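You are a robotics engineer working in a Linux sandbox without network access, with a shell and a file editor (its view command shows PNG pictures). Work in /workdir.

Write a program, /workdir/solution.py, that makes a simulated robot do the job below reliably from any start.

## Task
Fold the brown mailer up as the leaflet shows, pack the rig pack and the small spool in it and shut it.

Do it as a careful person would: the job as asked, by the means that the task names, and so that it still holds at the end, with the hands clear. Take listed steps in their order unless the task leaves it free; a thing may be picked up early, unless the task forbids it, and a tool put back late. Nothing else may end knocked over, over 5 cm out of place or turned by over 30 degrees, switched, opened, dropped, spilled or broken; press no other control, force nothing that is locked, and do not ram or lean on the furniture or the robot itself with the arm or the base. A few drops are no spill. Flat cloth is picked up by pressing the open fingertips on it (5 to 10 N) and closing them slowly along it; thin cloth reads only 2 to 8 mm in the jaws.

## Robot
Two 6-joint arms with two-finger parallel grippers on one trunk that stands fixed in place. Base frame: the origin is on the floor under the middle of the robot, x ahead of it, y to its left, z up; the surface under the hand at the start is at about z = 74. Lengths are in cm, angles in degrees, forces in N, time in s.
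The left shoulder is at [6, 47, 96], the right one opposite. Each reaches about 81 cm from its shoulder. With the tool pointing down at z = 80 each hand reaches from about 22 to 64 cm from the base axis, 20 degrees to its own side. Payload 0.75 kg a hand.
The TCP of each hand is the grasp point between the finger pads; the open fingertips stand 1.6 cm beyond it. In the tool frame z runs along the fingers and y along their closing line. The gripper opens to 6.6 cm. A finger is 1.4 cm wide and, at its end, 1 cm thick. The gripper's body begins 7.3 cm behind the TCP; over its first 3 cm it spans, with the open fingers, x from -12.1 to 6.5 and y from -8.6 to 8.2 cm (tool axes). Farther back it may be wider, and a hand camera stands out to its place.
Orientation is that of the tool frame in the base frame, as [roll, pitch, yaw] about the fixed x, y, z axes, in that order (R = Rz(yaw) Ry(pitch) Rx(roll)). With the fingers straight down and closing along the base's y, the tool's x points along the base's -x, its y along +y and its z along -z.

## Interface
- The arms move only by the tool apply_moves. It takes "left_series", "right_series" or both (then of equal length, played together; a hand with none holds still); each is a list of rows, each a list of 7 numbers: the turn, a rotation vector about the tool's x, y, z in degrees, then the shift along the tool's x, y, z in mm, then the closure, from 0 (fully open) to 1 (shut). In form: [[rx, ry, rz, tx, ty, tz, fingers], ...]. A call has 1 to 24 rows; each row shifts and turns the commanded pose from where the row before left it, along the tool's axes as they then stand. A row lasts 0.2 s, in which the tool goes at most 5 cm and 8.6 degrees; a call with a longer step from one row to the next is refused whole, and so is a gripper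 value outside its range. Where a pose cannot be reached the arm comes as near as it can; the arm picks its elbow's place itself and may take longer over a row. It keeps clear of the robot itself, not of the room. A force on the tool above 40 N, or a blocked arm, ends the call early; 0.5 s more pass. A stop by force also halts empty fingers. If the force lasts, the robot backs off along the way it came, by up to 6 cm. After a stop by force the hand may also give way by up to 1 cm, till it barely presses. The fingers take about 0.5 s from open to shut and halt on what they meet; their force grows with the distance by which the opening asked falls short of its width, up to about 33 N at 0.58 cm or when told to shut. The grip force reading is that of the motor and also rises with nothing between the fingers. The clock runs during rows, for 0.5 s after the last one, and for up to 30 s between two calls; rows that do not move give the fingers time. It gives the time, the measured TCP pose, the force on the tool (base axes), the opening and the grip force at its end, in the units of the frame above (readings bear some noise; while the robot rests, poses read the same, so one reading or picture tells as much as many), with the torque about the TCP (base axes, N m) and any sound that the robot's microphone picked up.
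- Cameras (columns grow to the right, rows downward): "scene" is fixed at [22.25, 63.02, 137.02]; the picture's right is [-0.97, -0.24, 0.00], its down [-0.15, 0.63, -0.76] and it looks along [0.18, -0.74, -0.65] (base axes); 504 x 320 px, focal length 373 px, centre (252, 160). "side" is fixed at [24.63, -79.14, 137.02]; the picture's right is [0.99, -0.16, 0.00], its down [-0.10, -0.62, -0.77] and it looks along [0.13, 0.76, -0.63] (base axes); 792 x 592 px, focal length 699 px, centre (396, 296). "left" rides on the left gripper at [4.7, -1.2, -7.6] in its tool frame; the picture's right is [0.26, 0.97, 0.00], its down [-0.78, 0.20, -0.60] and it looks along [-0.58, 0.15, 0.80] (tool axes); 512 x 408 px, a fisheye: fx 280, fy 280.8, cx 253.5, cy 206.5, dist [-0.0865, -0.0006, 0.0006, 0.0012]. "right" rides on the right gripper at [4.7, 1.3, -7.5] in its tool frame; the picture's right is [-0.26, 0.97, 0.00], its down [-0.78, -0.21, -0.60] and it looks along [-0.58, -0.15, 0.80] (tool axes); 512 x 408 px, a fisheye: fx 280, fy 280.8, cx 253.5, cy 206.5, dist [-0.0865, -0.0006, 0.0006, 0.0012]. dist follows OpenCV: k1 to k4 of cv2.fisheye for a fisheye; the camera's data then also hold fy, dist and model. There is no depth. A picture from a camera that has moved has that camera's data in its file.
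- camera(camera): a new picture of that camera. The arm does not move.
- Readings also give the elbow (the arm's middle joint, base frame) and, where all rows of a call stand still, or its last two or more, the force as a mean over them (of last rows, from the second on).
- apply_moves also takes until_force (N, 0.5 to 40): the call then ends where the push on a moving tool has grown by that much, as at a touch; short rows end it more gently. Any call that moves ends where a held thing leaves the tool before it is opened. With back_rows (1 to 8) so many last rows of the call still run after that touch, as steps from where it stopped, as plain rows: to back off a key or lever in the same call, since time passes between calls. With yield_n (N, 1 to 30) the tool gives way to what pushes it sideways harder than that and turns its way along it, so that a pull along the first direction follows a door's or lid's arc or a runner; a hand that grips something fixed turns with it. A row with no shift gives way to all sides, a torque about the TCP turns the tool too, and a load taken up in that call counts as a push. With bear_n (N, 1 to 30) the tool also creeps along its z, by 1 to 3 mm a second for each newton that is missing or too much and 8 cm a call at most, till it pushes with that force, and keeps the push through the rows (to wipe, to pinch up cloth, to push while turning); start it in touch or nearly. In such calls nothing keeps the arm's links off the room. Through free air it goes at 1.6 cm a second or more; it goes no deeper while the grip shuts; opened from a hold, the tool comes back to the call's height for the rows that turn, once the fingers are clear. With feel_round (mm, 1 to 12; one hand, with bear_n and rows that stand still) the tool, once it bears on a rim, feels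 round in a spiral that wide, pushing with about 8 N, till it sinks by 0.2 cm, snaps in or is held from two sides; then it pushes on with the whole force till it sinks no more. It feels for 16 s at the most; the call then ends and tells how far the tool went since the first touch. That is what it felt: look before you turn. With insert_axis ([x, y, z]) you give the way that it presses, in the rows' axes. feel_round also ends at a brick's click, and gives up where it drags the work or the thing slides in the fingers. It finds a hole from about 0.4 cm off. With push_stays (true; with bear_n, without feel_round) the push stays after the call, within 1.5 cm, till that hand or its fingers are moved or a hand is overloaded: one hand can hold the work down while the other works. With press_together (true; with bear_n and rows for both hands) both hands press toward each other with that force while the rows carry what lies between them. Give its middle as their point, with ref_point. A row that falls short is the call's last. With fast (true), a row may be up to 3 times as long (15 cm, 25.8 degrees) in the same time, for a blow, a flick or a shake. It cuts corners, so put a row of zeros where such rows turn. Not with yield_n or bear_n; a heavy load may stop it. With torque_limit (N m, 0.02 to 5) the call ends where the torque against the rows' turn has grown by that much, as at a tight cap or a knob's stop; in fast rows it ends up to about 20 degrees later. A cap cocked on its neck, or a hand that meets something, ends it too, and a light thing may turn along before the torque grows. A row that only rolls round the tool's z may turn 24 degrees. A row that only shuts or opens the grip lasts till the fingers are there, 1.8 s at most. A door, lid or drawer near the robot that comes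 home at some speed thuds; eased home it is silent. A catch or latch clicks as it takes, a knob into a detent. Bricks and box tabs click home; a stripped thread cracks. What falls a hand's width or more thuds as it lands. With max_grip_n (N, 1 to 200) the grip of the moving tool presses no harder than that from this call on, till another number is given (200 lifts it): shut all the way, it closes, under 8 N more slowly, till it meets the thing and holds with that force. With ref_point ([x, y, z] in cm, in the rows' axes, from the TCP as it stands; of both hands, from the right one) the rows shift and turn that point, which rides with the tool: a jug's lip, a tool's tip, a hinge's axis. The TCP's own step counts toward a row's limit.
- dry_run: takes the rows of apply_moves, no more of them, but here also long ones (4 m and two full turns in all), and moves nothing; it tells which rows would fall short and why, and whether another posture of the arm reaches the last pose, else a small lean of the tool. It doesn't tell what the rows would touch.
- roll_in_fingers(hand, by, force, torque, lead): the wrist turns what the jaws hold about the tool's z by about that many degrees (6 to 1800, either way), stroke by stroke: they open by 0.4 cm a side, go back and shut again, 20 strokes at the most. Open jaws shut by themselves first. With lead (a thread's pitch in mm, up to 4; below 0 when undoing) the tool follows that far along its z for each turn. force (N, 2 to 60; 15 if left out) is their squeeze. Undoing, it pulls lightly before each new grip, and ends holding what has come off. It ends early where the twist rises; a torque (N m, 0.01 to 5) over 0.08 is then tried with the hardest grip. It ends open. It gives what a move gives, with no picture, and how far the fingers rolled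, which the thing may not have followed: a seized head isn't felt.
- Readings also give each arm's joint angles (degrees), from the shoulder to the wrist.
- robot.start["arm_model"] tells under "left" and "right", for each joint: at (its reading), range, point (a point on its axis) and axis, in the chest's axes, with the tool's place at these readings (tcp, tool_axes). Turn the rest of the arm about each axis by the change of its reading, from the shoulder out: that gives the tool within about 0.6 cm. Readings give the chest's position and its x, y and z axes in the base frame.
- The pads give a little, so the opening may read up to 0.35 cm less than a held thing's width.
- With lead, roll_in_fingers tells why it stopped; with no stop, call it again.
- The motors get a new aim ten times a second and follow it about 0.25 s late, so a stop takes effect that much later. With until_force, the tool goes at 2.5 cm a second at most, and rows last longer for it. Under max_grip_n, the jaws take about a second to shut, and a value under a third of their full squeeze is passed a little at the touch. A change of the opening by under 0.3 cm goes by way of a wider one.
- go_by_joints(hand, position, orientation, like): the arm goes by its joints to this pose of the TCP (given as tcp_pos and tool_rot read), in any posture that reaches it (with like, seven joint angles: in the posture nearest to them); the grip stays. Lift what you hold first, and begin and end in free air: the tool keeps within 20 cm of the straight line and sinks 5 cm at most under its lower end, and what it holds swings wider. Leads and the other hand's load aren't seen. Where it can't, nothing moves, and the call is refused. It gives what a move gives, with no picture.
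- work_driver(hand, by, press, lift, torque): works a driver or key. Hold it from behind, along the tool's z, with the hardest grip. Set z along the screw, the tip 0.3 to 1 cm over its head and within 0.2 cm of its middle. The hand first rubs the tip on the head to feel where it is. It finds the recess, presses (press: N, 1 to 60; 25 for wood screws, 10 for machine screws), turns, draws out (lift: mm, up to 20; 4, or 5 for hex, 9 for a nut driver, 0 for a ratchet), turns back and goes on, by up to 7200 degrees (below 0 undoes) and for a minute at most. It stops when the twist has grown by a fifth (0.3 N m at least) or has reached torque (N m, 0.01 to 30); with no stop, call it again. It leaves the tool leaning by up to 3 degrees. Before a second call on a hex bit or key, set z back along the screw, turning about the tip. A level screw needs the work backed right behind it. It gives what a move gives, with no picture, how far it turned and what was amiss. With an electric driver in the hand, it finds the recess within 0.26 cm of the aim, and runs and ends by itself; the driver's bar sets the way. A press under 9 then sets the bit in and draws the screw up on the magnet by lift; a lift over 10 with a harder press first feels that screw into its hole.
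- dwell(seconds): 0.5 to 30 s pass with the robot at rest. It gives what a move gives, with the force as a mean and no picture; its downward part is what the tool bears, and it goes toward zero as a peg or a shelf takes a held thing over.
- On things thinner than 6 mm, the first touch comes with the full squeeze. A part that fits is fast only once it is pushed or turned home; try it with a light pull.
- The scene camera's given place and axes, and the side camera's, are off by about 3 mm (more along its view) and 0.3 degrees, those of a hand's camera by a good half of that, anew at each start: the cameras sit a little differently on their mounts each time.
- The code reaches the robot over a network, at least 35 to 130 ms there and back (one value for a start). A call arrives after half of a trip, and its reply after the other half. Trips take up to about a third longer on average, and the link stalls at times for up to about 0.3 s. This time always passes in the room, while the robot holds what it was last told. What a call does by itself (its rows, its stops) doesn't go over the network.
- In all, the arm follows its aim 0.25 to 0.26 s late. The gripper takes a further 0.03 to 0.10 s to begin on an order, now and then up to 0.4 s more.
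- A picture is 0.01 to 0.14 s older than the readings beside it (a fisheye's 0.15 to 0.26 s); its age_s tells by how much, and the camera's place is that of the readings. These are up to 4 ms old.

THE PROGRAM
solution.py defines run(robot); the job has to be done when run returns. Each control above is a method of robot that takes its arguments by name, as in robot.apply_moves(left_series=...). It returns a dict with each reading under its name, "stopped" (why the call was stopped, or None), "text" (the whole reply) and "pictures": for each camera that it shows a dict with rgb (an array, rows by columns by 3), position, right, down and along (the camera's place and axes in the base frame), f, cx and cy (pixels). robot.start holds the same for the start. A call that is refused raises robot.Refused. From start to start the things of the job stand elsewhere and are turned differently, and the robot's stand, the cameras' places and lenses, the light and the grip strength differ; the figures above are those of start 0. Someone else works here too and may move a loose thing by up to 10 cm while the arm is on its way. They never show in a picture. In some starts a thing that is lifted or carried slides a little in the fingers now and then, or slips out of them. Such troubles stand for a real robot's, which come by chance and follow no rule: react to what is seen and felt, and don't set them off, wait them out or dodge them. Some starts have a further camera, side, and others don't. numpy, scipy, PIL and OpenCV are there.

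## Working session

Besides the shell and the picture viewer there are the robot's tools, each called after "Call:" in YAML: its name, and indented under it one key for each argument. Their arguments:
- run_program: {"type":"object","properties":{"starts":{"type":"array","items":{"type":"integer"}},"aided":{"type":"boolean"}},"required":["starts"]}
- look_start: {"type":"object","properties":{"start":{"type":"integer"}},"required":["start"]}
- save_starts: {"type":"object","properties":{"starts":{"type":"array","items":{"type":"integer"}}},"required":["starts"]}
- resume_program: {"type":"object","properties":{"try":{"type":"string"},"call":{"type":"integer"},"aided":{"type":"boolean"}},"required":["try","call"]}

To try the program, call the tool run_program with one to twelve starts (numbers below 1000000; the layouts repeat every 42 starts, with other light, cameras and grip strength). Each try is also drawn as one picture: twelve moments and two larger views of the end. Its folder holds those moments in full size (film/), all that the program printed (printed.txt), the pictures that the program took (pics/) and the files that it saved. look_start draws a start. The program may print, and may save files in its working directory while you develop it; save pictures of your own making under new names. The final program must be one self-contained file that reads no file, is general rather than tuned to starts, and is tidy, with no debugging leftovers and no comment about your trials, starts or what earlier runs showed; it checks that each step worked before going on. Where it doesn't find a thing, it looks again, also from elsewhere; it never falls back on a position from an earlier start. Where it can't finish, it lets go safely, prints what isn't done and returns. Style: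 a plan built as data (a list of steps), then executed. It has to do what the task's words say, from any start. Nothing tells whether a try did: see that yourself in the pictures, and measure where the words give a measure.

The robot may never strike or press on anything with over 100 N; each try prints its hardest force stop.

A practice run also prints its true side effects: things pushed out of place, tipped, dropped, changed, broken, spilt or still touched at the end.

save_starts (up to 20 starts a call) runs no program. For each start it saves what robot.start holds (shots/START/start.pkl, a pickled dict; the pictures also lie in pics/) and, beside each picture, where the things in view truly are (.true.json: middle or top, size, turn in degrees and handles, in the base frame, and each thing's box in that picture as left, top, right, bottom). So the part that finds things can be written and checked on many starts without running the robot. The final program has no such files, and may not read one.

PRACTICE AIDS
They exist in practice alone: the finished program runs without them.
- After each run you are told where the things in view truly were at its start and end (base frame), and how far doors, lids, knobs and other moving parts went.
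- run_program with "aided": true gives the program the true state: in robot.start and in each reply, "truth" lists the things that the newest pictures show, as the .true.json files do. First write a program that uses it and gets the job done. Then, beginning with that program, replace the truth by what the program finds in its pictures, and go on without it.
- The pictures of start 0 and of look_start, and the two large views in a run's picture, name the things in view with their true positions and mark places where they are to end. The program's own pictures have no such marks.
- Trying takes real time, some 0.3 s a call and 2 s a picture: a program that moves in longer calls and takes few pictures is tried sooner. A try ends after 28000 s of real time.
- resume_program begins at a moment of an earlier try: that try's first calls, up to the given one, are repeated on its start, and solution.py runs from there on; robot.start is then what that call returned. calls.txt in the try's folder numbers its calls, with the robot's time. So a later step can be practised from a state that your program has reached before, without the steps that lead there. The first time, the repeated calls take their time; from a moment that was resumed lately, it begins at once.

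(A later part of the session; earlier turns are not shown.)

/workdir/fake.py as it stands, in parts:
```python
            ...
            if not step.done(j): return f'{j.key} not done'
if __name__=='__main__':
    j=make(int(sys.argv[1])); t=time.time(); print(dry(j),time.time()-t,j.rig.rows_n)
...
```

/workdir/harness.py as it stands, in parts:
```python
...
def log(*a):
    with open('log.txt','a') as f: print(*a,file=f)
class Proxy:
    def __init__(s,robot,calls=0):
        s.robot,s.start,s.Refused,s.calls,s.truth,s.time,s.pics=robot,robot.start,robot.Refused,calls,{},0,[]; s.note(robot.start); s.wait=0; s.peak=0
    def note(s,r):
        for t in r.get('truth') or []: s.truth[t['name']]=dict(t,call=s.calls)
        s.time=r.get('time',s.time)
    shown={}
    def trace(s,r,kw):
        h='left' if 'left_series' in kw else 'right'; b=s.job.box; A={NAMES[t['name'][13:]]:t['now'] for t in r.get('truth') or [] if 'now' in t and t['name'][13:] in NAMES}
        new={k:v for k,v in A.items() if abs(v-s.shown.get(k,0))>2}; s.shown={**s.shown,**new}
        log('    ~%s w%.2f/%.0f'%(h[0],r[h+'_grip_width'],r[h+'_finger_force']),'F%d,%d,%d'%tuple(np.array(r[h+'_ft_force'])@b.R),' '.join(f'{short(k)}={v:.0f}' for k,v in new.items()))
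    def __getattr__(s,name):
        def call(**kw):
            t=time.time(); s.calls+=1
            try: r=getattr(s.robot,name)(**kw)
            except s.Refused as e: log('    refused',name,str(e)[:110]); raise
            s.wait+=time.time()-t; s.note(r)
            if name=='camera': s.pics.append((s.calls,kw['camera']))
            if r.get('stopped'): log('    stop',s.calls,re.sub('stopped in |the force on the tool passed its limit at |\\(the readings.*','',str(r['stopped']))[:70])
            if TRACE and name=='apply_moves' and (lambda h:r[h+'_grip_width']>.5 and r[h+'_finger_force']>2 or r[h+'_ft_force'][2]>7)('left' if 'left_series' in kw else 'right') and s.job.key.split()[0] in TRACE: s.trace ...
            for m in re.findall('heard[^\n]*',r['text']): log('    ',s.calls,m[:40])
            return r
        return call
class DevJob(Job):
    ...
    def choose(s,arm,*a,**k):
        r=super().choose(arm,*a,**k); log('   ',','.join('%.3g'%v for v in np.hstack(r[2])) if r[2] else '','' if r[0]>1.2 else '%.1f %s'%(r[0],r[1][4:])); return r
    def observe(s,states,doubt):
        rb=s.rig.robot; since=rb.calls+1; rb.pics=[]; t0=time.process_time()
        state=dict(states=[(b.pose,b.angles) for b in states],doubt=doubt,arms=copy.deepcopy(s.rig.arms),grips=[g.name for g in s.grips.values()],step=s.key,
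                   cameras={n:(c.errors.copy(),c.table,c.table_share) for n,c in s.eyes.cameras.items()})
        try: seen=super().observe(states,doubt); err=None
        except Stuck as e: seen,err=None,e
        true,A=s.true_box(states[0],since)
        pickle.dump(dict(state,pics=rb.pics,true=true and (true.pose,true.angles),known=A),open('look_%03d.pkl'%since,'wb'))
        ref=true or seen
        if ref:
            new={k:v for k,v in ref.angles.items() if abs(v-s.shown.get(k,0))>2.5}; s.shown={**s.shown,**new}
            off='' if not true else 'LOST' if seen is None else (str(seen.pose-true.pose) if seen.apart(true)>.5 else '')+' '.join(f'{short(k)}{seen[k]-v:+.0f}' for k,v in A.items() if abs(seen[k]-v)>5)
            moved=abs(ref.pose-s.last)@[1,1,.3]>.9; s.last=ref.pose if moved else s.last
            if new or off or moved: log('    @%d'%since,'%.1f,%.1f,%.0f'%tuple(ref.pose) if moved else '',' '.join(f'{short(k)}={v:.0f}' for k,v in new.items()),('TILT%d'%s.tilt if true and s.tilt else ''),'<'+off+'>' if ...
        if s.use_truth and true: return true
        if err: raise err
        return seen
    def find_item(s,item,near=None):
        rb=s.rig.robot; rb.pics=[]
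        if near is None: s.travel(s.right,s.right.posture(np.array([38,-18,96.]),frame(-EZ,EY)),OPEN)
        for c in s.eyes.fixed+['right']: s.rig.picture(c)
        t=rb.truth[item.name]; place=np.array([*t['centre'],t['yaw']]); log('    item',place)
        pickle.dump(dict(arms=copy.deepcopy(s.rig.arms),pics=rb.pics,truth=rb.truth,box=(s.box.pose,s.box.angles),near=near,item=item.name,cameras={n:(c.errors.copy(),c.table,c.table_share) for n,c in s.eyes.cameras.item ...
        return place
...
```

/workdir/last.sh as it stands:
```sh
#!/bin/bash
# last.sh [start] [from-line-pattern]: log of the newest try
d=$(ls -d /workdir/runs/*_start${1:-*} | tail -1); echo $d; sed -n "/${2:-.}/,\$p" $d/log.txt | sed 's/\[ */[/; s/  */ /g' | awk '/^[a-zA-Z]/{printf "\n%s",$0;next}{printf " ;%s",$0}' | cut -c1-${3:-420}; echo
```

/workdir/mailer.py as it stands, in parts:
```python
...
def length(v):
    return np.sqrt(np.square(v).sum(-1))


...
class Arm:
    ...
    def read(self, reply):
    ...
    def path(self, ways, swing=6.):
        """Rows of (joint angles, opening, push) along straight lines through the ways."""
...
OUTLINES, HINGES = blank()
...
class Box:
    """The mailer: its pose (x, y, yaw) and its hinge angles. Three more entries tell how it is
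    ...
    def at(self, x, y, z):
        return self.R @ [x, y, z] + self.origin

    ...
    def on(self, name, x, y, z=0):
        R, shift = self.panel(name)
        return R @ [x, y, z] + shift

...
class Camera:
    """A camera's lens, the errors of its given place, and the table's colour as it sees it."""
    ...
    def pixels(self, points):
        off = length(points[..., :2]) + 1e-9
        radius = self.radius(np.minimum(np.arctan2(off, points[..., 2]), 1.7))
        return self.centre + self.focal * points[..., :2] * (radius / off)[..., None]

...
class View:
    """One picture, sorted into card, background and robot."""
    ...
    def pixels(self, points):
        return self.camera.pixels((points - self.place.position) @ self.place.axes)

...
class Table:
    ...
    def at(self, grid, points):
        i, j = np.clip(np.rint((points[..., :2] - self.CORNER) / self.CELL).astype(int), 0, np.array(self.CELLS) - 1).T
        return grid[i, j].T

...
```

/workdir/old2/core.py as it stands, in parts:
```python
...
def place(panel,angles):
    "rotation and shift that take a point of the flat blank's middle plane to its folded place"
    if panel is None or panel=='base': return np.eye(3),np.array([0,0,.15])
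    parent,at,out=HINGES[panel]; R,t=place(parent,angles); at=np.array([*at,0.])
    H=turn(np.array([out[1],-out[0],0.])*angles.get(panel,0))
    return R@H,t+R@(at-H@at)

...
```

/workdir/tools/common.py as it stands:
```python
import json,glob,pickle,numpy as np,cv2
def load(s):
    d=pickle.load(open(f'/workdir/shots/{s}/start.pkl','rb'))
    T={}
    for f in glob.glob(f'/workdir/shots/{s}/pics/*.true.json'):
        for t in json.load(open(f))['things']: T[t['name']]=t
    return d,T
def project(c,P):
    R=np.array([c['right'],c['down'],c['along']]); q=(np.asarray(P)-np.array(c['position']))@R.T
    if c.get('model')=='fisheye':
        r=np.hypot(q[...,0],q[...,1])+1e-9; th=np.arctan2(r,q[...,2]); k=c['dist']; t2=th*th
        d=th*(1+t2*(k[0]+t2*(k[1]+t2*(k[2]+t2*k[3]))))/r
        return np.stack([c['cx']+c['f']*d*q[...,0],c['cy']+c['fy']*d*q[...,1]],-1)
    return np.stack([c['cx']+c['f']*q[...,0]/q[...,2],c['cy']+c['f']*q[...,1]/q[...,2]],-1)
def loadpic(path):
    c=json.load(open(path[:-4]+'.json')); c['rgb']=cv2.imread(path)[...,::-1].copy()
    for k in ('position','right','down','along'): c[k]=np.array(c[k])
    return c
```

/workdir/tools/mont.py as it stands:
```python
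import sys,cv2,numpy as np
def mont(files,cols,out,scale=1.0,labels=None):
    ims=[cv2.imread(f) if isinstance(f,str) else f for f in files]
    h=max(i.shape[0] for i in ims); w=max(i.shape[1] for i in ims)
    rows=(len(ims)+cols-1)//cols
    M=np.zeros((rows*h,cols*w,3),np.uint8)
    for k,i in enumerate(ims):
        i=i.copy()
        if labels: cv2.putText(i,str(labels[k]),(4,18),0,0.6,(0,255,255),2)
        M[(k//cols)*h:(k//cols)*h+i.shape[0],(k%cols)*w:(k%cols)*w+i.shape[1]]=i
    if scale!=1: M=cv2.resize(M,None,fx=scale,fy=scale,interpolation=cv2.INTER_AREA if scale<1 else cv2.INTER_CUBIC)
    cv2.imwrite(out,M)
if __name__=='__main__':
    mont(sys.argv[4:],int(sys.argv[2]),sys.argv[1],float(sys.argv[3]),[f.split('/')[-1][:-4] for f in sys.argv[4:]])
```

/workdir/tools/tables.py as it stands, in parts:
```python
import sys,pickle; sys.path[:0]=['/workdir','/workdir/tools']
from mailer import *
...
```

Call:
run_program:
  starts: [2,13,5,20]
  aided: true

```text
start 2: the program ran to its end; ended at 422 s after 284 calls; force stops 0; side effects: none; picture: runs/079_start2/film.png
truly, at the start (base frame, cm): brown mailer middle [32.1, 1.8, 74.1], turned -85.0 degrees; rig pack middle [48.4, -17.0, 75.7], turned -14.0 degrees; brown mailer inside top [32.5, 1.8, 74.3], turned -85.0 degrees; small spool middle [46.1, -26.0, 75.7], turned -14.0 degrees; brown mailer left outer wall middle [31.1, 13.5, 74.1], turned to -0.0 degrees (shut 90.0, open 0.0); brown mailer left back ear middle [39.1, 13.2, 74.1], turned to 0.0 degrees (shut 90.0, open 0.0); brown mailer left wall top middle [30.8, 16.7, 74.1], turned to -0.0 degrees (shut 90.0, open 0.0); brown mailer back wall middle [40.2, 2.5, 74.1], turned to -0.0 degrees (shut 90.0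, open 0.0); brown mailer left front ear middle [23.3, 11.8, 74.1], turned to -0.0 degrees (shut 90.0, open 0.0); brown mailer left inner wall middle [30.6, 19.8, 74.1], turned to -0.0 degrees (shut 90.0, open 0.0); brown mailer front wall middle [24.1, 1.1, 74.1], turned to 0.0 degrees (shut 90.0, open 0.0); brown mailer left lid wing middle [47.2, 12.9, 74.1], turned to 0.0 degrees (shut 90.0, open 0.0); brown mailer lid middle [48.0, 3.1, 74.1], turned to -0.0 degrees (shut 90.0, open 0.0); brown mailer right back ear middle [40.9, -8.2, 74.1], turned to 0.0 degrees (shut 90.0, open 0.0); brown mailer right outer wall middle [33.1, -9.9, 74.1], turned to -0.0 degrees (shut 90.0, open 0.0); brown mailer right front ear middle [25.2, -9.6, 74.1], turned to -0.0 degrees (shut 90.0, open 0.0)
truly, at the end (base frame, cm): brown mailer middle [35.5, 18.5, 74.1], turned -101.0 degrees; rig pack middle [48.4, -17.0, 75.7], turned -14.0 degrees; brown mailer inside top [35.9, 18.4, 74.3], turned -101.0 degrees; small spool middle [46.1, -26.0, 75.7], turned -14.0 degrees; brown mailer left inner wall middle [37.4, 28.2, 80.5], turned to 71.1 degrees (shut 90.0, open 0.0); brown mailer left wall top middle [37.9, 30.7, 79.0], turned to 34.6 degrees (shut 90.0, open 0.0); brown mailer left lid wing middle [48.4, 25.9, 82.3], turned to 0.3 degrees (shut 90.0, open 0.0); red beaded hook middle [45.9, -46.2, 75.6], turned -76.0 degrees; brown mailer left back ear middle [41.0, 26.3, 77.5], turned to 84.1 degrees (shut 90.0, open 0.0); brown mailer left outer wall middle [37.5, 28.9, 76.4], turned to 51.1 degrees (shut 90.0, open 0.0); blue beaded hook middle [36.2, -47.6, 75.6], turned -96.0 degrees; brown mailer left front ear middle [33.9, 27.9, 77.2], turned to 79.0 degrees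 (shut 90.0, open 0.0); yellow beaded hook middle [27.7, -45.8, 75.6], turned -82.0 degrees; brown mailer lid middle [46.5, 16.3, 82.3], turned to -39.0 degrees (shut 90.0, open 0.0); brown mailer tuck flap middle [53.1, 15.0, 85.5], turned to -20.9 degrees (shut 90.0, open 0.0); red rig braid middle [45.8, -56.9, 75.0]
truly, parts that move: brown mailer left outer wall turns from 90 (shut) to 0 (open) degrees: -0 at the start, -0.8 to 90.5 on the way, 51.1 at the end; brown mailer left back ear turns from 90 (shut) to 0 (open) degrees: 0 at the start, -15.1 to 146.9 on the way, 84.1 at the end; brown mailer left wall top turns from 90 (shut) to 0 (open) degrees: -0 at the start, -0 to 63.6 on the way, 34.6 at the end; brown mailer back wall turns from 90 (shut) to 0 (open) degrees: -0 at the start, -0.4 to 133.1 on the way, 71.3 at the end; brown mailer left front ear turns from 90 (shut) to 0 (open) degrees: -0 at the start, -31.9 to 134.2 on the way, 79 at the end; brown mailer left inner wall turns from 90 (shut) to 0 (open) degrees: -0 at the start, -0 to 119.3 on the way, 71.1 at the end; brown mailer front wall turns from 90 (shut) to 0 (open) degrees: 0 at the start, 0 to 149.8 on the way, 80.7 at the end; brown mailer left lid wing turns from 90 (shut) to 0 (open) degrees: 0 at the start, 0 to 0.4 on the way, 0.3 at the end
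FAILED closing the left side

start 13: the program ran to its end; ended at 543 s after 359 calls; force stops 2, the hardest at 40 N; side effects: none; picture: runs/079_start13/film.png
truly, at the start (base frame, cm): brown mailer middle [37.4, 14.4, 74.1], turned -76.0 degrees; rig pack middle [43.8, -16.5, 75.7], turned -98.0 degrees; brown mailer inside top [37.7, 14.5, 74.3], turned -76.0 degrees; small spool middle [34.6, -15.1, 75.7], turned -98.0 degrees; order board middle [39.3, -15.8, 74.4], turned -98.0 degrees; brown mailer right inner wall middle [41.8, -3.2, 74.1], turned to -0.0 degrees (shut 90.0, open 0.0); brown mailer right wall top middle [41.0, -0.2, 74.1], turned to -0.0 degrees (shut 90.0, open 0.0); brown mailer right front ear middle [32.3, 2.0, 74.1], turned to -0.0 degrees (shut 90.0, open 0.0); brown mailer right outer wall middle [40.2, 3.0, 74.1], turned to -0.0 degrees (shut 90.0, open 0.0); brown mailer right back ear middle [47.7, 5.9, 74.1], turned to 0.0 degrees (shut 90.0, open 0.0); brown mailer front wall middle [29.6, 12.4, 74.1], turned to 0.0 degrees (shut 90.0, open 0.0); brown mailer left front ear middle [27.1, 22.8, 74.1], turned to -0.0 degrees (shut 90.0, open 0.0); brown mailer left outer wall middle [34.5, 25.8, 74.1], turned to -0.0 degrees (shut 90.0, open 0.0); brown mailer back wall middle [45.2, 16.3, 74.1], turned to -0.0 degrees (shut 90.0, open 0.0); yellow beaded hook middle [27.7, -35.8, 75.6], turned -82.0 degrees; brown mailer left wall top middle [33.7, 28.9, 74.1], turned to -0.0 degrees (shut 90.0, open 0.0)
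truly, at the end (base frame, cm): brown mailer middle [26.5, 11.8, 74.1], turned -75.0 degrees; rig pack middle [43.8, -16.5, 75.7], turned -98.0 degrees; brown mailer inside top [26.8, 11.9, 74.3], turned -75.0 degrees; small spool middle [34.6, -15.1, 75.7], turned -98.0 degrees; brown mailer left lid wing middle [32.8, 23.7, 83.7], turned to -1.0 degrees (shut 90.0, open 0.0); brown mailer tuck flap middle [40.1, 15.4, 89.3], turned to -1.2 degrees (shut 90.0, open 0.0); red beaded hook middle [45.9, -36.2, 75.6], turned -76.0 degrees; blue beaded hook middle [36.2, -37.6, 75.6], turned -96.0 degrees; red rig braid middle [45.8, -46.9, 75.0]; blue rig braid middle [37.0, -47.8, 75.0]; rig parts board middle [37.0, -47.5, 74.7], turned -90.0 degrees; yellow beaded hook middle [27.7, -35.8, 75.6], turned -82.0 degrees; yellow rig braid middle [29.0, -46.3, 75.0]; red lead weight middle [46.0, -55.7, 75.7], turned -95.0 degrees; brown mailer lid middle [35.3, 14.2, 83.7], turned to -34.1 degrees (shut 90.0, open 0.0); blue lead weight middle [37.0, -57.2, 75.7], turned -80.0 degrees
truly, parts that move: brown mailer right inner wall turns from 90 (shut) to 0 (open) degrees: -0 at the start, -0.1 to 1.4 on the way, 0.4 at the end; brown mailer right wall top turns from 90 (shut) to 0 (open) degrees: -0 at the start, -0.2 to 34.6 on the way, 33.9 at the end; brown mailer right front ear turns from 90 (shut) to 0 (open) degrees: -0 at the start, -36.7 to 132.6 on the way, 59.9 at the end; brown mailer right outer wall turns from 90 (shut) to 0 (open) degrees: -0 at the start, -0.1 to 8.4 on the way, 5.2 at the end; brown mailer right back ear turns from 90 (shut) to 0 (open) degrees: 0 at the start, -2.7 to 136.3 on the way, 61.1 at the end; brown mailer front wall turns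 from 90 (shut) to 0 (open) degrees: 0 at the start, 0 to 151.1 on the way, 88.6 at the end; brown mailer left front ear turns from 90 (shut) to 0 (open) degrees: -0 at the start, -36.7 to 145.6 on the way, 89.4 at the end; brown mailer left outer wall turns from 90 (shut) to 0 (open) degrees: -0 at the start, -0 to 90.4 on the way, 89.5 at the end
FAILED closing the right side

start 5: the program ran to its end; ended at 548 s after 385 calls; force stops 0; side effects: none; picture: runs/079_start5/film.png
truly, at the start (base frame, cm): brown mailer middle [36.6, 16.7, 74.1], turned -69.0 degrees; rig pack middle [44.3, -14.1, 75.7], turned -111.0 degrees; brown mailer inside top [36.9, 16.8, 74.3], turned -69.0 degrees; small spool middle [35.6, -10.8, 75.7], turned -111.0 degrees; order board middle [40.1, -12.5, 74.4], turned -111.0 degrees; brown mailer right inner wall middle [43.2, -0.2, 74.1], turned to -0.0 degrees (shut 90.0, open 0.0); brown mailer right front ear middle [33.1, 3.8, 74.1], turned to -0.0 degrees (shut 90.0, open 0.0); brown mailer right wall top middle [42.0, 2.7, 74.1], turned to -0.0 degrees (shut 90.0, open 0.0); brown mailer left back ear middle [40.0, 29.6, 74.1], turned to 0.0 degrees (shut 90.0, open 0.0); brown mailer left outer wall middle [32.3, 27.6, 74.1], turned to -0.0 degrees (shut 90.0, open 0.0); brown mailer right outer wall middle [40.9, 5.8, 74.1], turned to -0.0 degrees (shut 90.0, open 0.0); brown mailer left wall top middle [31.1, 30.6, 74.1], turned to -0.0 degrees (shut 90.0, open 0.0); brown mailer back wall middle [44.1, 19.6, 74.1], turned to -0.0 degrees (shut 90.0, open 0.0); brown mailer left lid wing middle [47.8, 31.7, 74.1], turned to 0.0 degrees (shut 90.0, open 0.0); brown mailer left inner wall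 middle [29.9, 33.6, 74.1], turned to -0.0 degrees (shut 90.0, open 0.0); brown mailer left front ear middle [25.3, 23.8, 74.1], turned to -0.0 degrees (shut 90.0, open 0.0)
truly, at the end (base frame, cm): brown mailer middle [26.0, 29.1, 74.2], turned -114.0 degrees; rig pack middle [29.6, 11.8, 74.8], turned -171.0 degrees; brown mailer inside top [26.3, 28.9, 74.3], turned -114.0 degrees; small spool middle [35.4, -12.2, 75.7], turned -107.0 degrees; brown mailer left lid wing middle [37.4, 34.6, 84.1], turned to 0.3 degrees (shut 90.0, open 0.0); brown mailer tuck flap middle [37.3, 23.9, 90.2], turned to -0.9 degrees (shut 90.0, open 0.0); brown mailer lid middle [33.4, 25.7, 84.1], turned to -33.5 degrees (shut 90.0, open 0.0); brown mailer left wall top middle [29.5, 36.8, 79.9], turned to 92.9 degrees (shut 90.0, open 0.0); brown mailer left outer wall middle [29.6, 37.1, 77.1], turned to 89.5 degrees (shut 90.0, open 0.0); brown mailer left inner wall middle [29.3, 36.5, 77.1], turned to 86.4 degrees (shut 90.0, open 0.0); red rig braid middle [45.8, -41.9, 75.0]; blue rig braid middle [37.0, -42.8, 75.0]; red beaded hook middle [45.9, -31.2, 75.6], turned -76.0 degrees; blue beaded hook middle [36.2, -32.6, 75.6], turned -96.0 degrees; rig parts board middle [37.0, -42.5, 74.7], turned -90.0 degrees; red lead weight middle [46.0, -50.7, 75.7], turned -95.0 degrees
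truly, parts that move: brown mailer right inner wall turns from 90 (shut) to 0 (open) degrees: -0 at the start, -0 to 110.3 on the way, 84.4 at the end; brown mailer right front ear turns from 90 (shut) to 0 (open) degrees: -0 at the start, -30.7 to 149 on the way, 89.4 at the end; brown mailer right wall top turns from 90 (shut) to 0 (open) degrees: -0 at the start, -0 to 98.1 on the way, 94.9 at the end; brown mailer left back ear turns from 90 (shut) to 0 (open) degrees: 0 at the start, -15.4 to 145.8 on the way, 89.4 at the end; brown mailer left outer wall turns from 90 (shut) to 0 (open) degrees: -0 at the start, -1.7 to 90.5 on the way, 89.5 at the end; brown mailer right outer wall turns from 90 (shut) to 0 (open) degrees: -0 at the start, -0.1 to 90.5 on the way, 89.5 at the end; brown mailer left wall top turns from 90 (shut) to 0 (open) degrees: -0 at the start, -0 to 98.5 on the way, 92.9 at the end; brown mailer back wall turns from 90 (shut) to 0 (open) degrees: -0 at the start, -0.2 to 133.4 on the way, 88.6 at the end
FAILED packing the rig pack

start 20: the program ran to its end; ended at 563 s after 398 calls; force stops 0; side effects: none; picture: runs/079_start20/film.png
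truly, at the start (base frame, cm): brown mailer middle [34.5, 9.6, 74.1], turned -86.0 degrees; rig pack middle [45.9, -23.6, 75.7], turned 32.0 degrees; brown mailer inside top [34.9, 9.6, 74.3], turned -86.0 degrees; small spool middle [50.8, -31.5, 75.7], turned 32.0 degrees; brown mailer right inner wall middle [35.9, -8.5, 74.1], turned to -0.0 degrees (shut 90.0, open 0.0); brown mailer back wall middle [42.6, 10.2, 74.1], turned to -0.0 degrees (shut 90.0, open 0.0); brown mailer right outer wall middle [35.4, -2.2, 74.1], turned to -0.0 degrees (shut 90.0, open 0.0); brown mailer front wall middle [26.5, 8.9, 74.1], turned to 0.0 degrees (shut 90.0, open 0.0); brown mailer right wall top middle [35.7, -5.4, 74.1], turned to -0.0 degrees (shut 90.0, open 0.0); brown mailer right back ear middle [43.2, -0.5, 74.1], turned to 0.0 degrees (shut 90.0, open 0.0); brown mailer right front ear middle [27.5, -1.8, 74.1], turned to -0.0 degrees (shut 90.0, open 0.0); order board middle [48.3, -27.4, 74.4], turned 32.0 degrees; brown mailer left outer wall middle [33.6, 21.3, 74.1], turned to -0.0 degrees (shut 90.0, open 0.0); brown mailer left back ear middle [41.6, 20.9, 74.1], turned to 0.0 degrees (shut 90.0, open 0.0); brown mailer lid middle [50.4, 10.8, 74.1], turned to -0.0 degrees (shut 90.0, open 0.0); brown mailer left front ear middle [25.8, 19.7, 74.1], turned to -0.0 degrees (shut 90.0, open 0.0)
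truly, at the end (base frame, cm): brown mailer middle [27.8, 21.3, 74.1], turned -84.0 degrees; rig pack middle [30.5, 12.9, 80.9], turned -1.0 degrees; brown mailer inside top [28.2, 21.3, 74.3], turned -84.0 degrees; small spool middle [50.8, -31.5, 75.7], turned 32.0 degrees; brown mailer left lid wing middle [35.8, 32.0, 83.6], turned to 0.4 degrees (shut 90.0, open 0.0); brown mailer tuck flap middle [41.9, 22.8, 89.1], turned to -1.3 degrees (shut 90.0, open 0.0); brown mailer lid middle [36.8, 22.3, 83.6], turned to -36.9 degrees (shut 90.0, open 0.0); brown mailer left wall top middle [26.9, 29.7, 79.9], turned to 90.8 degrees (shut 90.0, open 0.0); red beaded hook middle [45.9, -46.2, 75.6], turned -76.0 degrees; blue beaded hook middle [36.2, -47.6, 75.6], turned -96.0 degrees; brown mailer left back ear middle [30.1, 30.1, 77.1], turned to 89.4 degrees (shut 90.0, open 0.0); brown mailer left outer wall middle [26.9, 30.1, 77.1], turned to 89.5 degrees (shut 90.0, open 0.0); brown mailer left inner wall middle [26.9, 29.4, 77.1], turned to 88.5 degrees (shut 90.0, open 0.0); yellow beaded hook middle [27.7, -45.8, 75.6], turned -82.0 degrees; order board middle [48.3, -27.4, 74.4], turned 32.0 degrees; brown mailer back wall middle [33.2, 21.9, 77.1], turned to 84.5 degrees (shut 90.0, open 0.0)
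truly, parts that move: brown mailer right inner wall turns from 90 (shut) to 0 (open) degrees: -0 at the start, -0.1 to 111.3 on the way, 86.7 at the end; brown mailer back wall turns from 90 (shut) to 0 (open) degrees: -0 at the start, -0.1 to 132.5 on the way, 84.5 at the end; brown mailer right outer wall turns from 90 (shut) to 0 (open) degrees: -0 at the start, -0.1 to 90.5 on the way, 89.5 at the end; brown mailer front wall turns from 90 (shut) to 0 (open) degrees: 0 at the start, 0 to 148.9 on the way, 90.8 at the end; brown mailer right wall top turns from 90 (shut) to 0 (open) degrees: -0 at the start, -0.1 to 93 on the way, 92.6 at the end; brown mailer right back ear turns from 90 (shut) to 0 (open) degrees: 0 at the start, -0.9 to 149.6 on the way, 89.4 at the end; brown mailer right front ear turns from 90 (shut) to 0 (open) degrees: -0 at the start, -28.2 to 149.7 on the way, 89.5 at the end; brown mailer left outer wall turns from 90 (shut) to 0 (open) degrees: -0 at the start, -0.1 to 90.5 on the way, 89.5 at the end
FAILED packing the rig pack
```

```bash
cd /workdir; ./last.sh 2 "^crease" 420 | grep -v "^hold_back\|^recline"; ./last.sh 13 "^crease" 330 | grep -v "^hold_back\|^recline"
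```

```text
/workdir/runs/079_start2

crease_front c117 ; 11.5,45,180  ; 11.5,45,180  ; 30,15  ; @133 front=88 feL=-14 feR=-14 
raise_back c138 ; 158,2.2,-1 0.1 table ; @153 35.9,15.6,-96 back=74 beL=-1 <LOST>
fold_ear back_earL c209 ; 35,25,330  ; @219 35.8,17.6,-101 beL=84 
fold_ear front_earL c222 ; 0,15,300  ; @224 lid=-40  ; @231 37.2,16.9,-102 front=78 feL=43 
fold_ear front_earL c234 ; 0,15,300  ; @243 36.2,16.8,-98 beL=74 feL=74 <beL+5>
right_front c246 ; 240  ; @248 front=87  ; @255 36.3,17.0,-100 
close_left c258 ; -0.4,180,14  ; ~r w0.23/23 F3,0,13 iL=5 tL=6 wR=29 oL=10 back=89 feR=-13 lid=-38 beL=74 ; ~l w4.11/2 F-1,-1,2 iL=72 beR=3 tL=63 oL=90 beL=90 feL=90 front=80 ; ~l w3.99/4 F-6,-3,5 iL=85 ; ~l w0.91/23 F-1,2,-5 iL=117 ; ~l w1.41/23 F-11,-5,10  ; ~l w1.20/18 F-5,-4,4 iL=119 tL=61 ; ~l w1.80/23 F-12,-4,10  ; ~l w1.14/12 F-7,-3,4  ; ~l w2.06/23 F-12,-5,16  ; ~l w1.44/23 F-7,-5,8  ; @278 36.1,17.6,-98 beL=
FAILED closing the left side
end call 281 t=409 real=675/613

/workdir/runs/079_start13

crease_front c125 ; 11.5,45,180  ; 11.5,45,180  ; 30,15  ; @141 39.4,18.0,-82 front=88 feL=-15 feR=-15 
carry c146 ; 180,2.2,-1 0.5 table ; @156 35.9,19.4,-82 
raise_back c158 ; 158,2.2,-1 0.2 table ; @173 36.3,15.6,-96 back=72 beL=5 
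fold_ear back_earL c202 ; 35,40,330  ; @212 beL=86 
fold_ear front_earL c215 ; 0,35,300  ; @224 35.9,15.4,-95 front=78 lid=-40 feL=83 
right_front c227 ; 210  ; @229 front=85  ; @236 front=88 
close_left c239 ; -1.1,180,8  ; ~r w0.29/22 F3,-2,12 iL=4 tL=5 wR=26 back=88 oL=9 lid=-39 feR=-15 feL=83 ; ~l w0.91/21 F6,4,-3 oL=90 iL=111 feL=90 tL=69 beL=90 front=86 ; ~l w1.35/21 F-5,-3,4 iL=100 tL=80 ; 251 heard: click ; @253 beL=89 feL=89 oL=90 tL=80 iL=99 TILT1 
seat L c256 ; -0.4,180,8  ; @263 lid=-36 tL=93 iL=86 <tL-7 iL+5>
tip_up c266 ; -1,0,0  ; @271 35.7,15.7,-93 wR=17 
fold_ear back_earR c276 ; 70,25,180 0.8 joints ; 70,25,180  ; @279 32.0,13.0,-90 tip=10 TILT9  ; @286 beR=77 TILT9 
fold_ear front_earR c289 ; 35,25,180 0.8 joints ; 0,15,0  ; stop 296 row 18 (right hand): 40 N  ; STUCK  ; refused go_by_joints it found no way there; nothing moved ; @303 32.4,14.8,-91 front=91 feR=91 oR=3 tip=0 TILT7 <[0.4 -0.5 -1.1]feR-104 front-6 oL+12>
tip_up c306 ; -1,0,0  ; @310 32.6,14.0,-83 back=87 feR=56 TILT33 <LOST> ; -1,0,0  ; @314 TILT29 <LOST>
fold_ear front_earR c319 ; 35,25,240 0.8 joints ; 0,15,120  ; @322 31.2,13.2,-90 oR=0 tip=10 TILT9  ; @329 beR=68 feR=76 TILT9 <feR+9>
close_right c332 ; -0.4,180,14 -0.6 things around ; -0.4,180,14 0.5 things around ; -0.4,180,14 -0.6 things around ; -0.4,180,14 -0.6 things around ; -0.4,180,14 0.7 joints ; ~l w0.88/20 F2,3,-2 iL=88 tL=92 front=91 back=85 lid=-33 feR=76 beR=68 ; -0.4,180,14 0.7 things around ; @336 31.1,15.2,-90 lid=-33 TILT9  ; ~l w0.88/21 F-
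FAILED closing the right side
end call 356 t=528 real=854/773
```

```bash
cd /workdir && ./last.sh 5 "^fold_ear" 420; ./last.sh 20 "^fold_ear" 420
```

```text
/workdir/runs/079_start5

fold_ear back_earL c175 ; 35,40,330  ; @185 beL=83 <beL-6>
fold_ear front_earL c188 ; 0,15,30  ; @199 38.5,15.1,-87 front=78 feL=13 TILT1 
fold_ear front_earL c202 ; 0,15,30  ; @211 feL=56 
fold_ear front_earL c214 ; 0,15,30  ; @223 feL=86 
right_front c226 ; 330  ; @235 front=88 
close_left c238 ; -0.4,180,14  ; ~r w0.23/33 F3,-3,15 iL=4 tL=5 wR=10 back=89 oL=10 lid=-38 feR=-13 beL=83 ; ~l w0.89/33 F4,2,-2 oL=90 iL=111 feL=90 beL=90 tL=69 front=87 ; ~l w1.34/33 F-9,-5,7 iL=99 tL=82 ; 251 heard: click ; @253 37.8,15.0,-85 beL=89 feL=89 oL=90 tL=82 iL=97 TILT1 
seat L c256 ; -0.4,180,14  ; @263 tL=95 iL=84 
tip_up c266 ; -1,0,0 1.0 stand ; @271 <tL+6>
fold_ear back_earR c276 ; 70,25,180 0.8 joints ; 70,25,150  ; @279 32.0,12.9,-90 tip=10 TILT10  ; @286 beR=81 TILT10 <beR+7>
fold_ear front_earR c289 ; 0,15,120 0.8 joints ; 0,15,0  ; @299 front=91 feR=84 TILT10 <feR+10>
close_right c302 ; -0.4,180,14 -0.6 things around ; -0.4,180,14 0.1 things around ; -0.4,180,14 -0.6 things around ; -0.4,180,14 -0.6 things around ; -0.4,180,14 0.1 things around ; -0.4,180,14 0.4 things around ; -0.4,180,14 -0.6 things around ; -0.4,0,14 -2.4 stand ; -0.4,180,14 -0.6 things around ; -0.4,180,14 -0.6 things around ; -0.4,180,14 0.7 joints ; ~l w0.85/33 F0,0,-2 iL=86 tL=94 front=91 feR=84 beR=81 ; -0
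seat R c323 ; -0.4,180,14  ; @325 <tR-5> ; @330 tR=95 iR=84 <iR+7 tR-12>
pack rig pack c333 ; item [44.3 -14.9 75.7 -106. ] ; 74,90,-25 -0.0 mailer ; item [44.3 -14.9 75.7 -106. ] ; @346 26.3,28.5,-114 lid=-34 <LOST> ; STUCK the right arm does not reach
pack rig pack c356 ; item [29.6 11.8 74.8 -171. ] ; -99.0 joints ; STUCK the right arm has no room for the joints
pack rig pack c365 ; item [29.6 11.8 74.8 -171. ] ; -99.0 joints ; STUCK the right arm has no room for the joints
pack rig pack c375 ; item [29.6 11.8 74.8 -171. ] ; -99.0 joints ; STUCK the right arm has no room for the joints
FAILED packing the rig pack
end call 384 t=544 real=903/812

/workdir/runs/079_start20

fold_ear back_earL c210 ; 35,40,330  ; @220 beL=90 
fold_ear front_earL c223 ; 0,35,300  ; @232 front=78 feL=82 
right_front c235 ; 210  ; @237 front=84  ; @244 front=87 
close_left c247 ; -1.1,180,8  ; ~r w0.22/29 F-2,0,11 iL=4 tL=5 wR=7 back=89 oL=8 feR=-12 lid=-39 feL=82 ; ~l w0.86/29 F4,4,-3 oL=90 iL=112 feL=90 beL=90 tL=68 front=86 ; ~l w1.37/29 F-5,-6,9 iL=108 tL=72 oR=2 ; ~l w1.14/29 F-4,-5,7  ; ~l w1.69/30 F-5,-3,10  ; ~l w1.16/17 F0,-2,3 iL=105 tL=75 ; ~l w2.07/29 F-8,-4,14  ; ~l w1.41/29 F-4,-4,10 iL=100 tL=80 ; 264 heard: click ; @266 feL=89 oL=90 tL=80 iL=100 TILT1 
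seat L c269 ; -0.4,180,8  ; @276 tL=93 iL=87 <iL+6 tL-22>
tip_up c279 ; -1,180,7 0.6 joints ; @284 35.4,16.9,-108 
fold_ear back_earR c289 ; 35,40,150 0.7 joints ; 35,25,210 0.7 joints ; 35,25,120  ; @292 31.9,13.3,-90 tip=10 TILT9  ; @299 beR=86 TILT9 <beR+10>
fold_ear front_earR c302 ; 0,15,120 0.8 joints ; 35,25,150 0.8 joints ; 0,15,120  ; @304 TILT9 <beR+6> ; @311 front=91 beR=68 feR=86 TILT9 <beR+21 oL+5>
close_right c314 ; -0.4,180,14 0.7 joints ; -0.4,180,14 0.7 joints ; -0.4,180,14  ; ~l w0.90/28 F-4,-1,3 iL=88 tR=78 iR=12 tL=92 oR=90 feR=90 beR=90 front=91 back=84 ; ~r w3.47/2 F1,0,1 iR=61 tR=93 beR=92 ; ~r w0.88/24 F-5,1,-1 iR=111 beR=90 tR=69 ; ~r w1.03/28 F9,-2,11 iR=108 tR=72 ; ~r w1.02/17 F6,-2,7  ; ~r w1.43/29 F7,-3,12 iR=106 tR=74 ; ~r w0.99/15 F5,-2,5  ; ~r w2.00/29 F3,0,14 iR=104 tR=77 ; ~r w1.08/29 F10,-
seat R c337 ; -0.4,180,14  ; 343 heard: click ; @344 lid=-37 tR=93 iR=87 
pack rig pack c347 ; item [45.9 -23.6 75.7 32. ] ; 32,90,-32 -0.0 mailer ; item [45.9 -23.6 75.7 32. ] ; @360 28.1,21.5,-84 <LOST> ; STUCK the right arm does not reach
pack rig pack c370 ; item [30.5 12.9 80.9 -1. ] ; -99.0 joints ; STUCK the right arm has no room for the joints
pack rig pack c379 ; item [30.5 12.9 80.9 -1. ] ; -99.0 joints ; STUCK the right arm has no room for the joints
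pack rig pack c388 ; item [30.5 12.9 80.9 -1. ] ; -99.0 joints ; STUCK the right arm has no room for the joints
FAILED packing the rig pack
end call 397 t=559 real=921/835
```

```bash
cd /workdir && python tools/mont.py /tmp/m.png 3 0.8 runs/079_start20/pics/36[0-2]_*.png runs/079_start5/pics/34[6-8]_*.png; ./last.sh 13 "^close_right" 1500 | cut -c300-1500; python - <<'E'
import pickle,sys; sys.path.insert(0,'/workdir')
from harness import *
for f in('079_start2/look_153','079_start13/look_173'):
    L=pickle.load(open(f'/workdir/runs/{f}.pkl','rb')); print(L['states'][0][0],L['true'][0])
E
grep -A3 "^raise_back" runs/079_start{5,20}/log.txt | cut -c1-100
```

```text
lid=-33 TILT9  ; ~l w0.88/21 F-2,-2,2 oR=6 wR=17 tR=35 front=88 ; ~r w3.84/1 F8,-4,21 feR=82 beR=81 tL=89 front=91 back=90 ; ~r w0.00/16 F-3,0,11 feR=90 beR=89 front=88 iL=91 back=86 ; ~r w0.00/17 F5,-3,17  ; ~r w0.67/2 F5,-3,18 feR=83 beR=82 front=90 ; ~r w0.04/16 F6,-2,21 feR=86 ; ~r w0.91/2 F7,-1,11 beR=66 feR=72 ; ~r w0.00/17 F5,1,12 beR=52 feR=69 ; @353 26.6,12.1,-75 front=87 back=90 beR=61 feR=60 oR=5 tL=88 tR=34 iL=91 tip=0 <LOST>



[  35.   17. -106.] [ 35.9  15.6 -96. ]
[  35.   17. -106.] [ 36.3  15.6 -96. ]
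runs/079_start5/log.txt:raise_back c121
runs/079_start5/log.txt-    158,2.2,-1 0.2 table
runs/079_start5/log.txt-    stop 128 row 5 (left hand): the held thing left the tool; the commanded 
runs/079_start5/log.txt-    STUCK 
runs/079_start5/log.txt:raise_back c134
runs/079_start5/log.txt-    158,2.2,-1 0.4 table
runs/079_start5/log.txt-    @146 37.2,16.1,-86 back=75 beL=-1  <LOST>
runs/079_start5/log.txt-hold_back c148
--
runs/079_start20/log.txt:raise_back c165
runs/079_start20/log.txt-    158,2.2,-1 0.3 table
runs/079_start20/log.txt-    @180 35.8,16.8,-106 back=74 beL=3  
runs/079_start20/log.txt-hold_back c182
```

View /tmp/m.png

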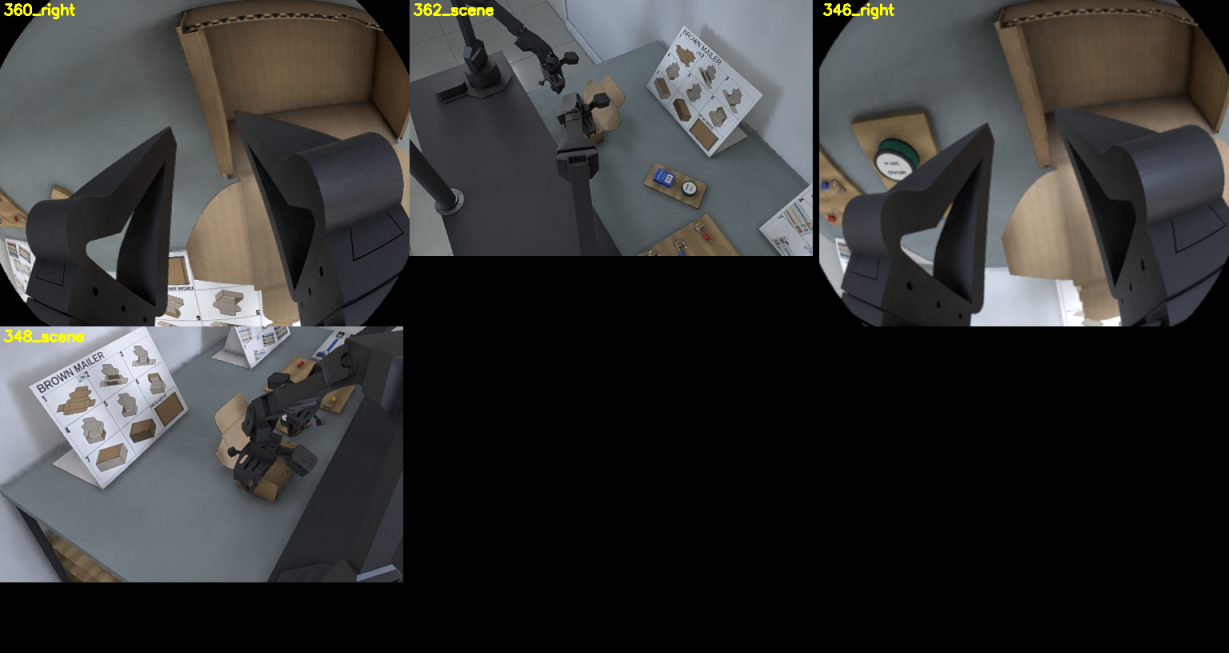

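```bash
cd /workdir && ls runs/079_start20/pics/*.png | xargs -n1 basename | tail -24 | tr '\n' ' '; tail -3 runs/079_start20/calls.txt; grep -c camera runs/079_start20/calls.txt; ls runs/079_start20/pics/*.png | wc -l; ls runs/079_start20/pics/*.png | xargs -n1 basename | head -14 | tr '\n' ' '; head -12 runs/079_start20/calls.txt | tr '\n' ';'; python - <<'E'
import pickle,sys; sys.path.insert(0,'/workdir')
from harness import *
print(pickle.load(open(f'/workdir/runs/079_start20/look_360.pkl','rb'))['pics'])
E
cat runs/079_start20/pics/360_right.json | cut -c1-600
```

```text
384_side.png 385_right.png 390_scene.png 391_side.png 392_left.png 393_right.png 395_scene.png 396_side.png 397_right.png 400_scene.png 401_side.png 402_left.png 404_scene.png 405_side.png 406_right.png 409_scene.png 410_side.png 411_left.png 413_scene.png 414_side.png 415_right.png 418_scene.png 419_side.png 420_left.png 396 558.9 s camera
397 559.2 s camera
398 562.6 s apply_moves
215
219
000_left.png 000_right.png 000_scene.png 000_side.png 004_right.png 007_right.png 009_right.png 012_right.png 014_right.png 017_right.png 021_left.png 023_left.png 026_left.png 028_left.png 1 6.0 s apply_moves;2 8.0 s apply_moves;3 8.1 s camera;4 11.3 s apply_moves;5 11.4 s camera;6 16.2 s apply_moves;7 16.3 s camera;8 21.0 s apply_moves;9 21.2 s camera;10 23.8 s apply_moves;11 23.9 s camera;12 29.4 s apply_moves;[(360, 'scene'), (361, 'side'), (362, 'right')]
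{"position": [23.77, 3.58, 89.52], "right": [0.2482, 0.9682, 0.0324], "down": [0.6141, -0.1831, 0.7677], "along": [0.7492, -0.1708, -0.6399], "f": 280.0, "cx": 253.5, "cy": 206.5, "fy": 280.8, "dist": [-0.0865, -0.0006, 0.0006, 0.0012], "model": "fisheye", "age_s": 0.174}xargs: basename: terminated by signal 13
```

```bash
cd /workdir && cat > tools/looks.py <<'E'
import sys,glob,pickle,os; sys.path[:0]=['/workdir','/workdir/tools']
from harness import *
from common import loadpic
def files(run): return sorted(f for f in glob.glob(f'{run}/pics/*.png') if not os.path.basename(f).startswith('000'))
def picfiles(run,L):
    F=files(run)
    if 'nth' in L: return F[L['nth']-len(L['pics']):L['nth']]
    calls=[int(l.split()[0]) for l in open(run+'/calls.txt') if l.split()[-1]=='camera']
    for shift in (0,1,2,3):
        try: out=[F[calls.index(c-shift)] for c,_ in L['pics']]
        except ValueError: continue
        if all(f.endswith(n+'.png') for f,(_,n) in zip(out,L['pics'])): return out
class Rb: pass
def views(run,L):
    out=[]
    for f,(_,n) in zip(picfiles(run,L),L['pics']):
        pic=loadpic(f); cam=Camera(pic,L['arms'].get(n)); e,cam.table,cam.table_share=L['cameras'][n]; cam.errors[:]=e
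        out.append(View(pic,cam,L['arms'].values())); out[-1].name=n; out[-1].raw=pic['rgb']
    return out
def draw(v,box,col=(0,255,0),img=None):
    img=np.ascontiguousarray(v.raw[...,::-1]).copy() if img is None else img
    for name,pts in OUTLINES.items():
        for a,b in zip(pts,np.roll(pts,1,0)):
            P=np.array([box.on(name,*p) for p in np.linspace(a,b,6)]); cv2.polylines(img,[np.rint(v.pixels(P)*8).astype(np.int32)],False,col,1,cv2.LINE_AA,3)
    return img
def load_look(spec):
    r,s,n=spec.split(':'); run=f'/workdir/runs/{int(r):03d}_start{s}'
    f=(glob.glob(f'{run}/look_{int(n):03d}.pkl')+glob.glob(f'{run}/item_{int(n):03d}.pkl'))[0]; return run,pickle.load(open(f,'rb'))
def tile(v,img,centre,size=400):
    "crop round a point"
    if not v.camera.arm:
        c=v.pixels(centre); h=int(v.camera.focal[0]*26/length(centre-v.place.position)); x,y=np.clip(c,h,[img.shape[1]-h,img.shape[0]-h]).astype(int); img=img[max(y-h,0):y+h,max(x-h,0):x+h]
    return cv2.resize(img,(size*img.shape[1]//img.shape[0],size),interpolation=cv2.INTER_CUBIC)
def sheet(rows,out='/tmp/m.png'):
    rows=[np.hstack(r) for r in rows]; w=max(r.shape[1] for r in rows); cv2.imwrite(out,np.vstack([np.pad(r,((0,0),(0,w-r.shape[1]),(0,0))) for r in rows]))
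if __name__=='__main__':
    rows=[]
    for spec in sys.argv[1:]:
        run,L=load_look(spec); c=Box(*(L.get('true') or L.get('box') or L['states'][0])).at(0,0,4)
        rows.append([tile(v,np.ascontiguousarray(v.raw[...,::-1]),c,360) for v in views(run,L)])
    sheet(rows)
E
python - <<'E'
p='/workdir/harness.py'; s=open(p).read()
s=s.replace("if name=='camera': s.pics.append((s.calls,kw['camera']))","if name=='camera': s.pics.append((s.calls,kw['camera'])); s.nth+=1").replace("    shown={}\n    def trace","    shown={}; nth=0\n    def trace")
s=s.replace("dict(state,pics=rb.pics,","dict(state,pics=rb.pics,nth=rb.nth,").replace("pics=rb.pics,truth=rb.truth","pics=rb.pics,nth=rb.nth,truth=rb.truth")
s=s.replace("""        r=super().choose(arm,*a,**k); log('   ',','.join('%.3g'%v for v in np.hstack(r[2])) if r[2] else '','' if r[0]>1.2 else '%.1f %s'%(r[0],r[1][4:])); return r""",
"""        r=s.chosen=super().choose(arm,*a,**k); return r
    def approach(s,*a,**k):
        try: return super().approach(*a,**k)
        finally: r=s.chosen; log('   ',','.join('%.3g'%v for v in np.hstack(r[2])) if r[2] else '','' if r[0]>.7 else '%.1f %s'%(r[0],r[1][4:10]))""")
open(p,'w').write(s)
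E
OMP_NUM_THREADS=1 python tools/looks.py 79:20:360 79:5:346 79:13:303
```

```text
(no output)
```

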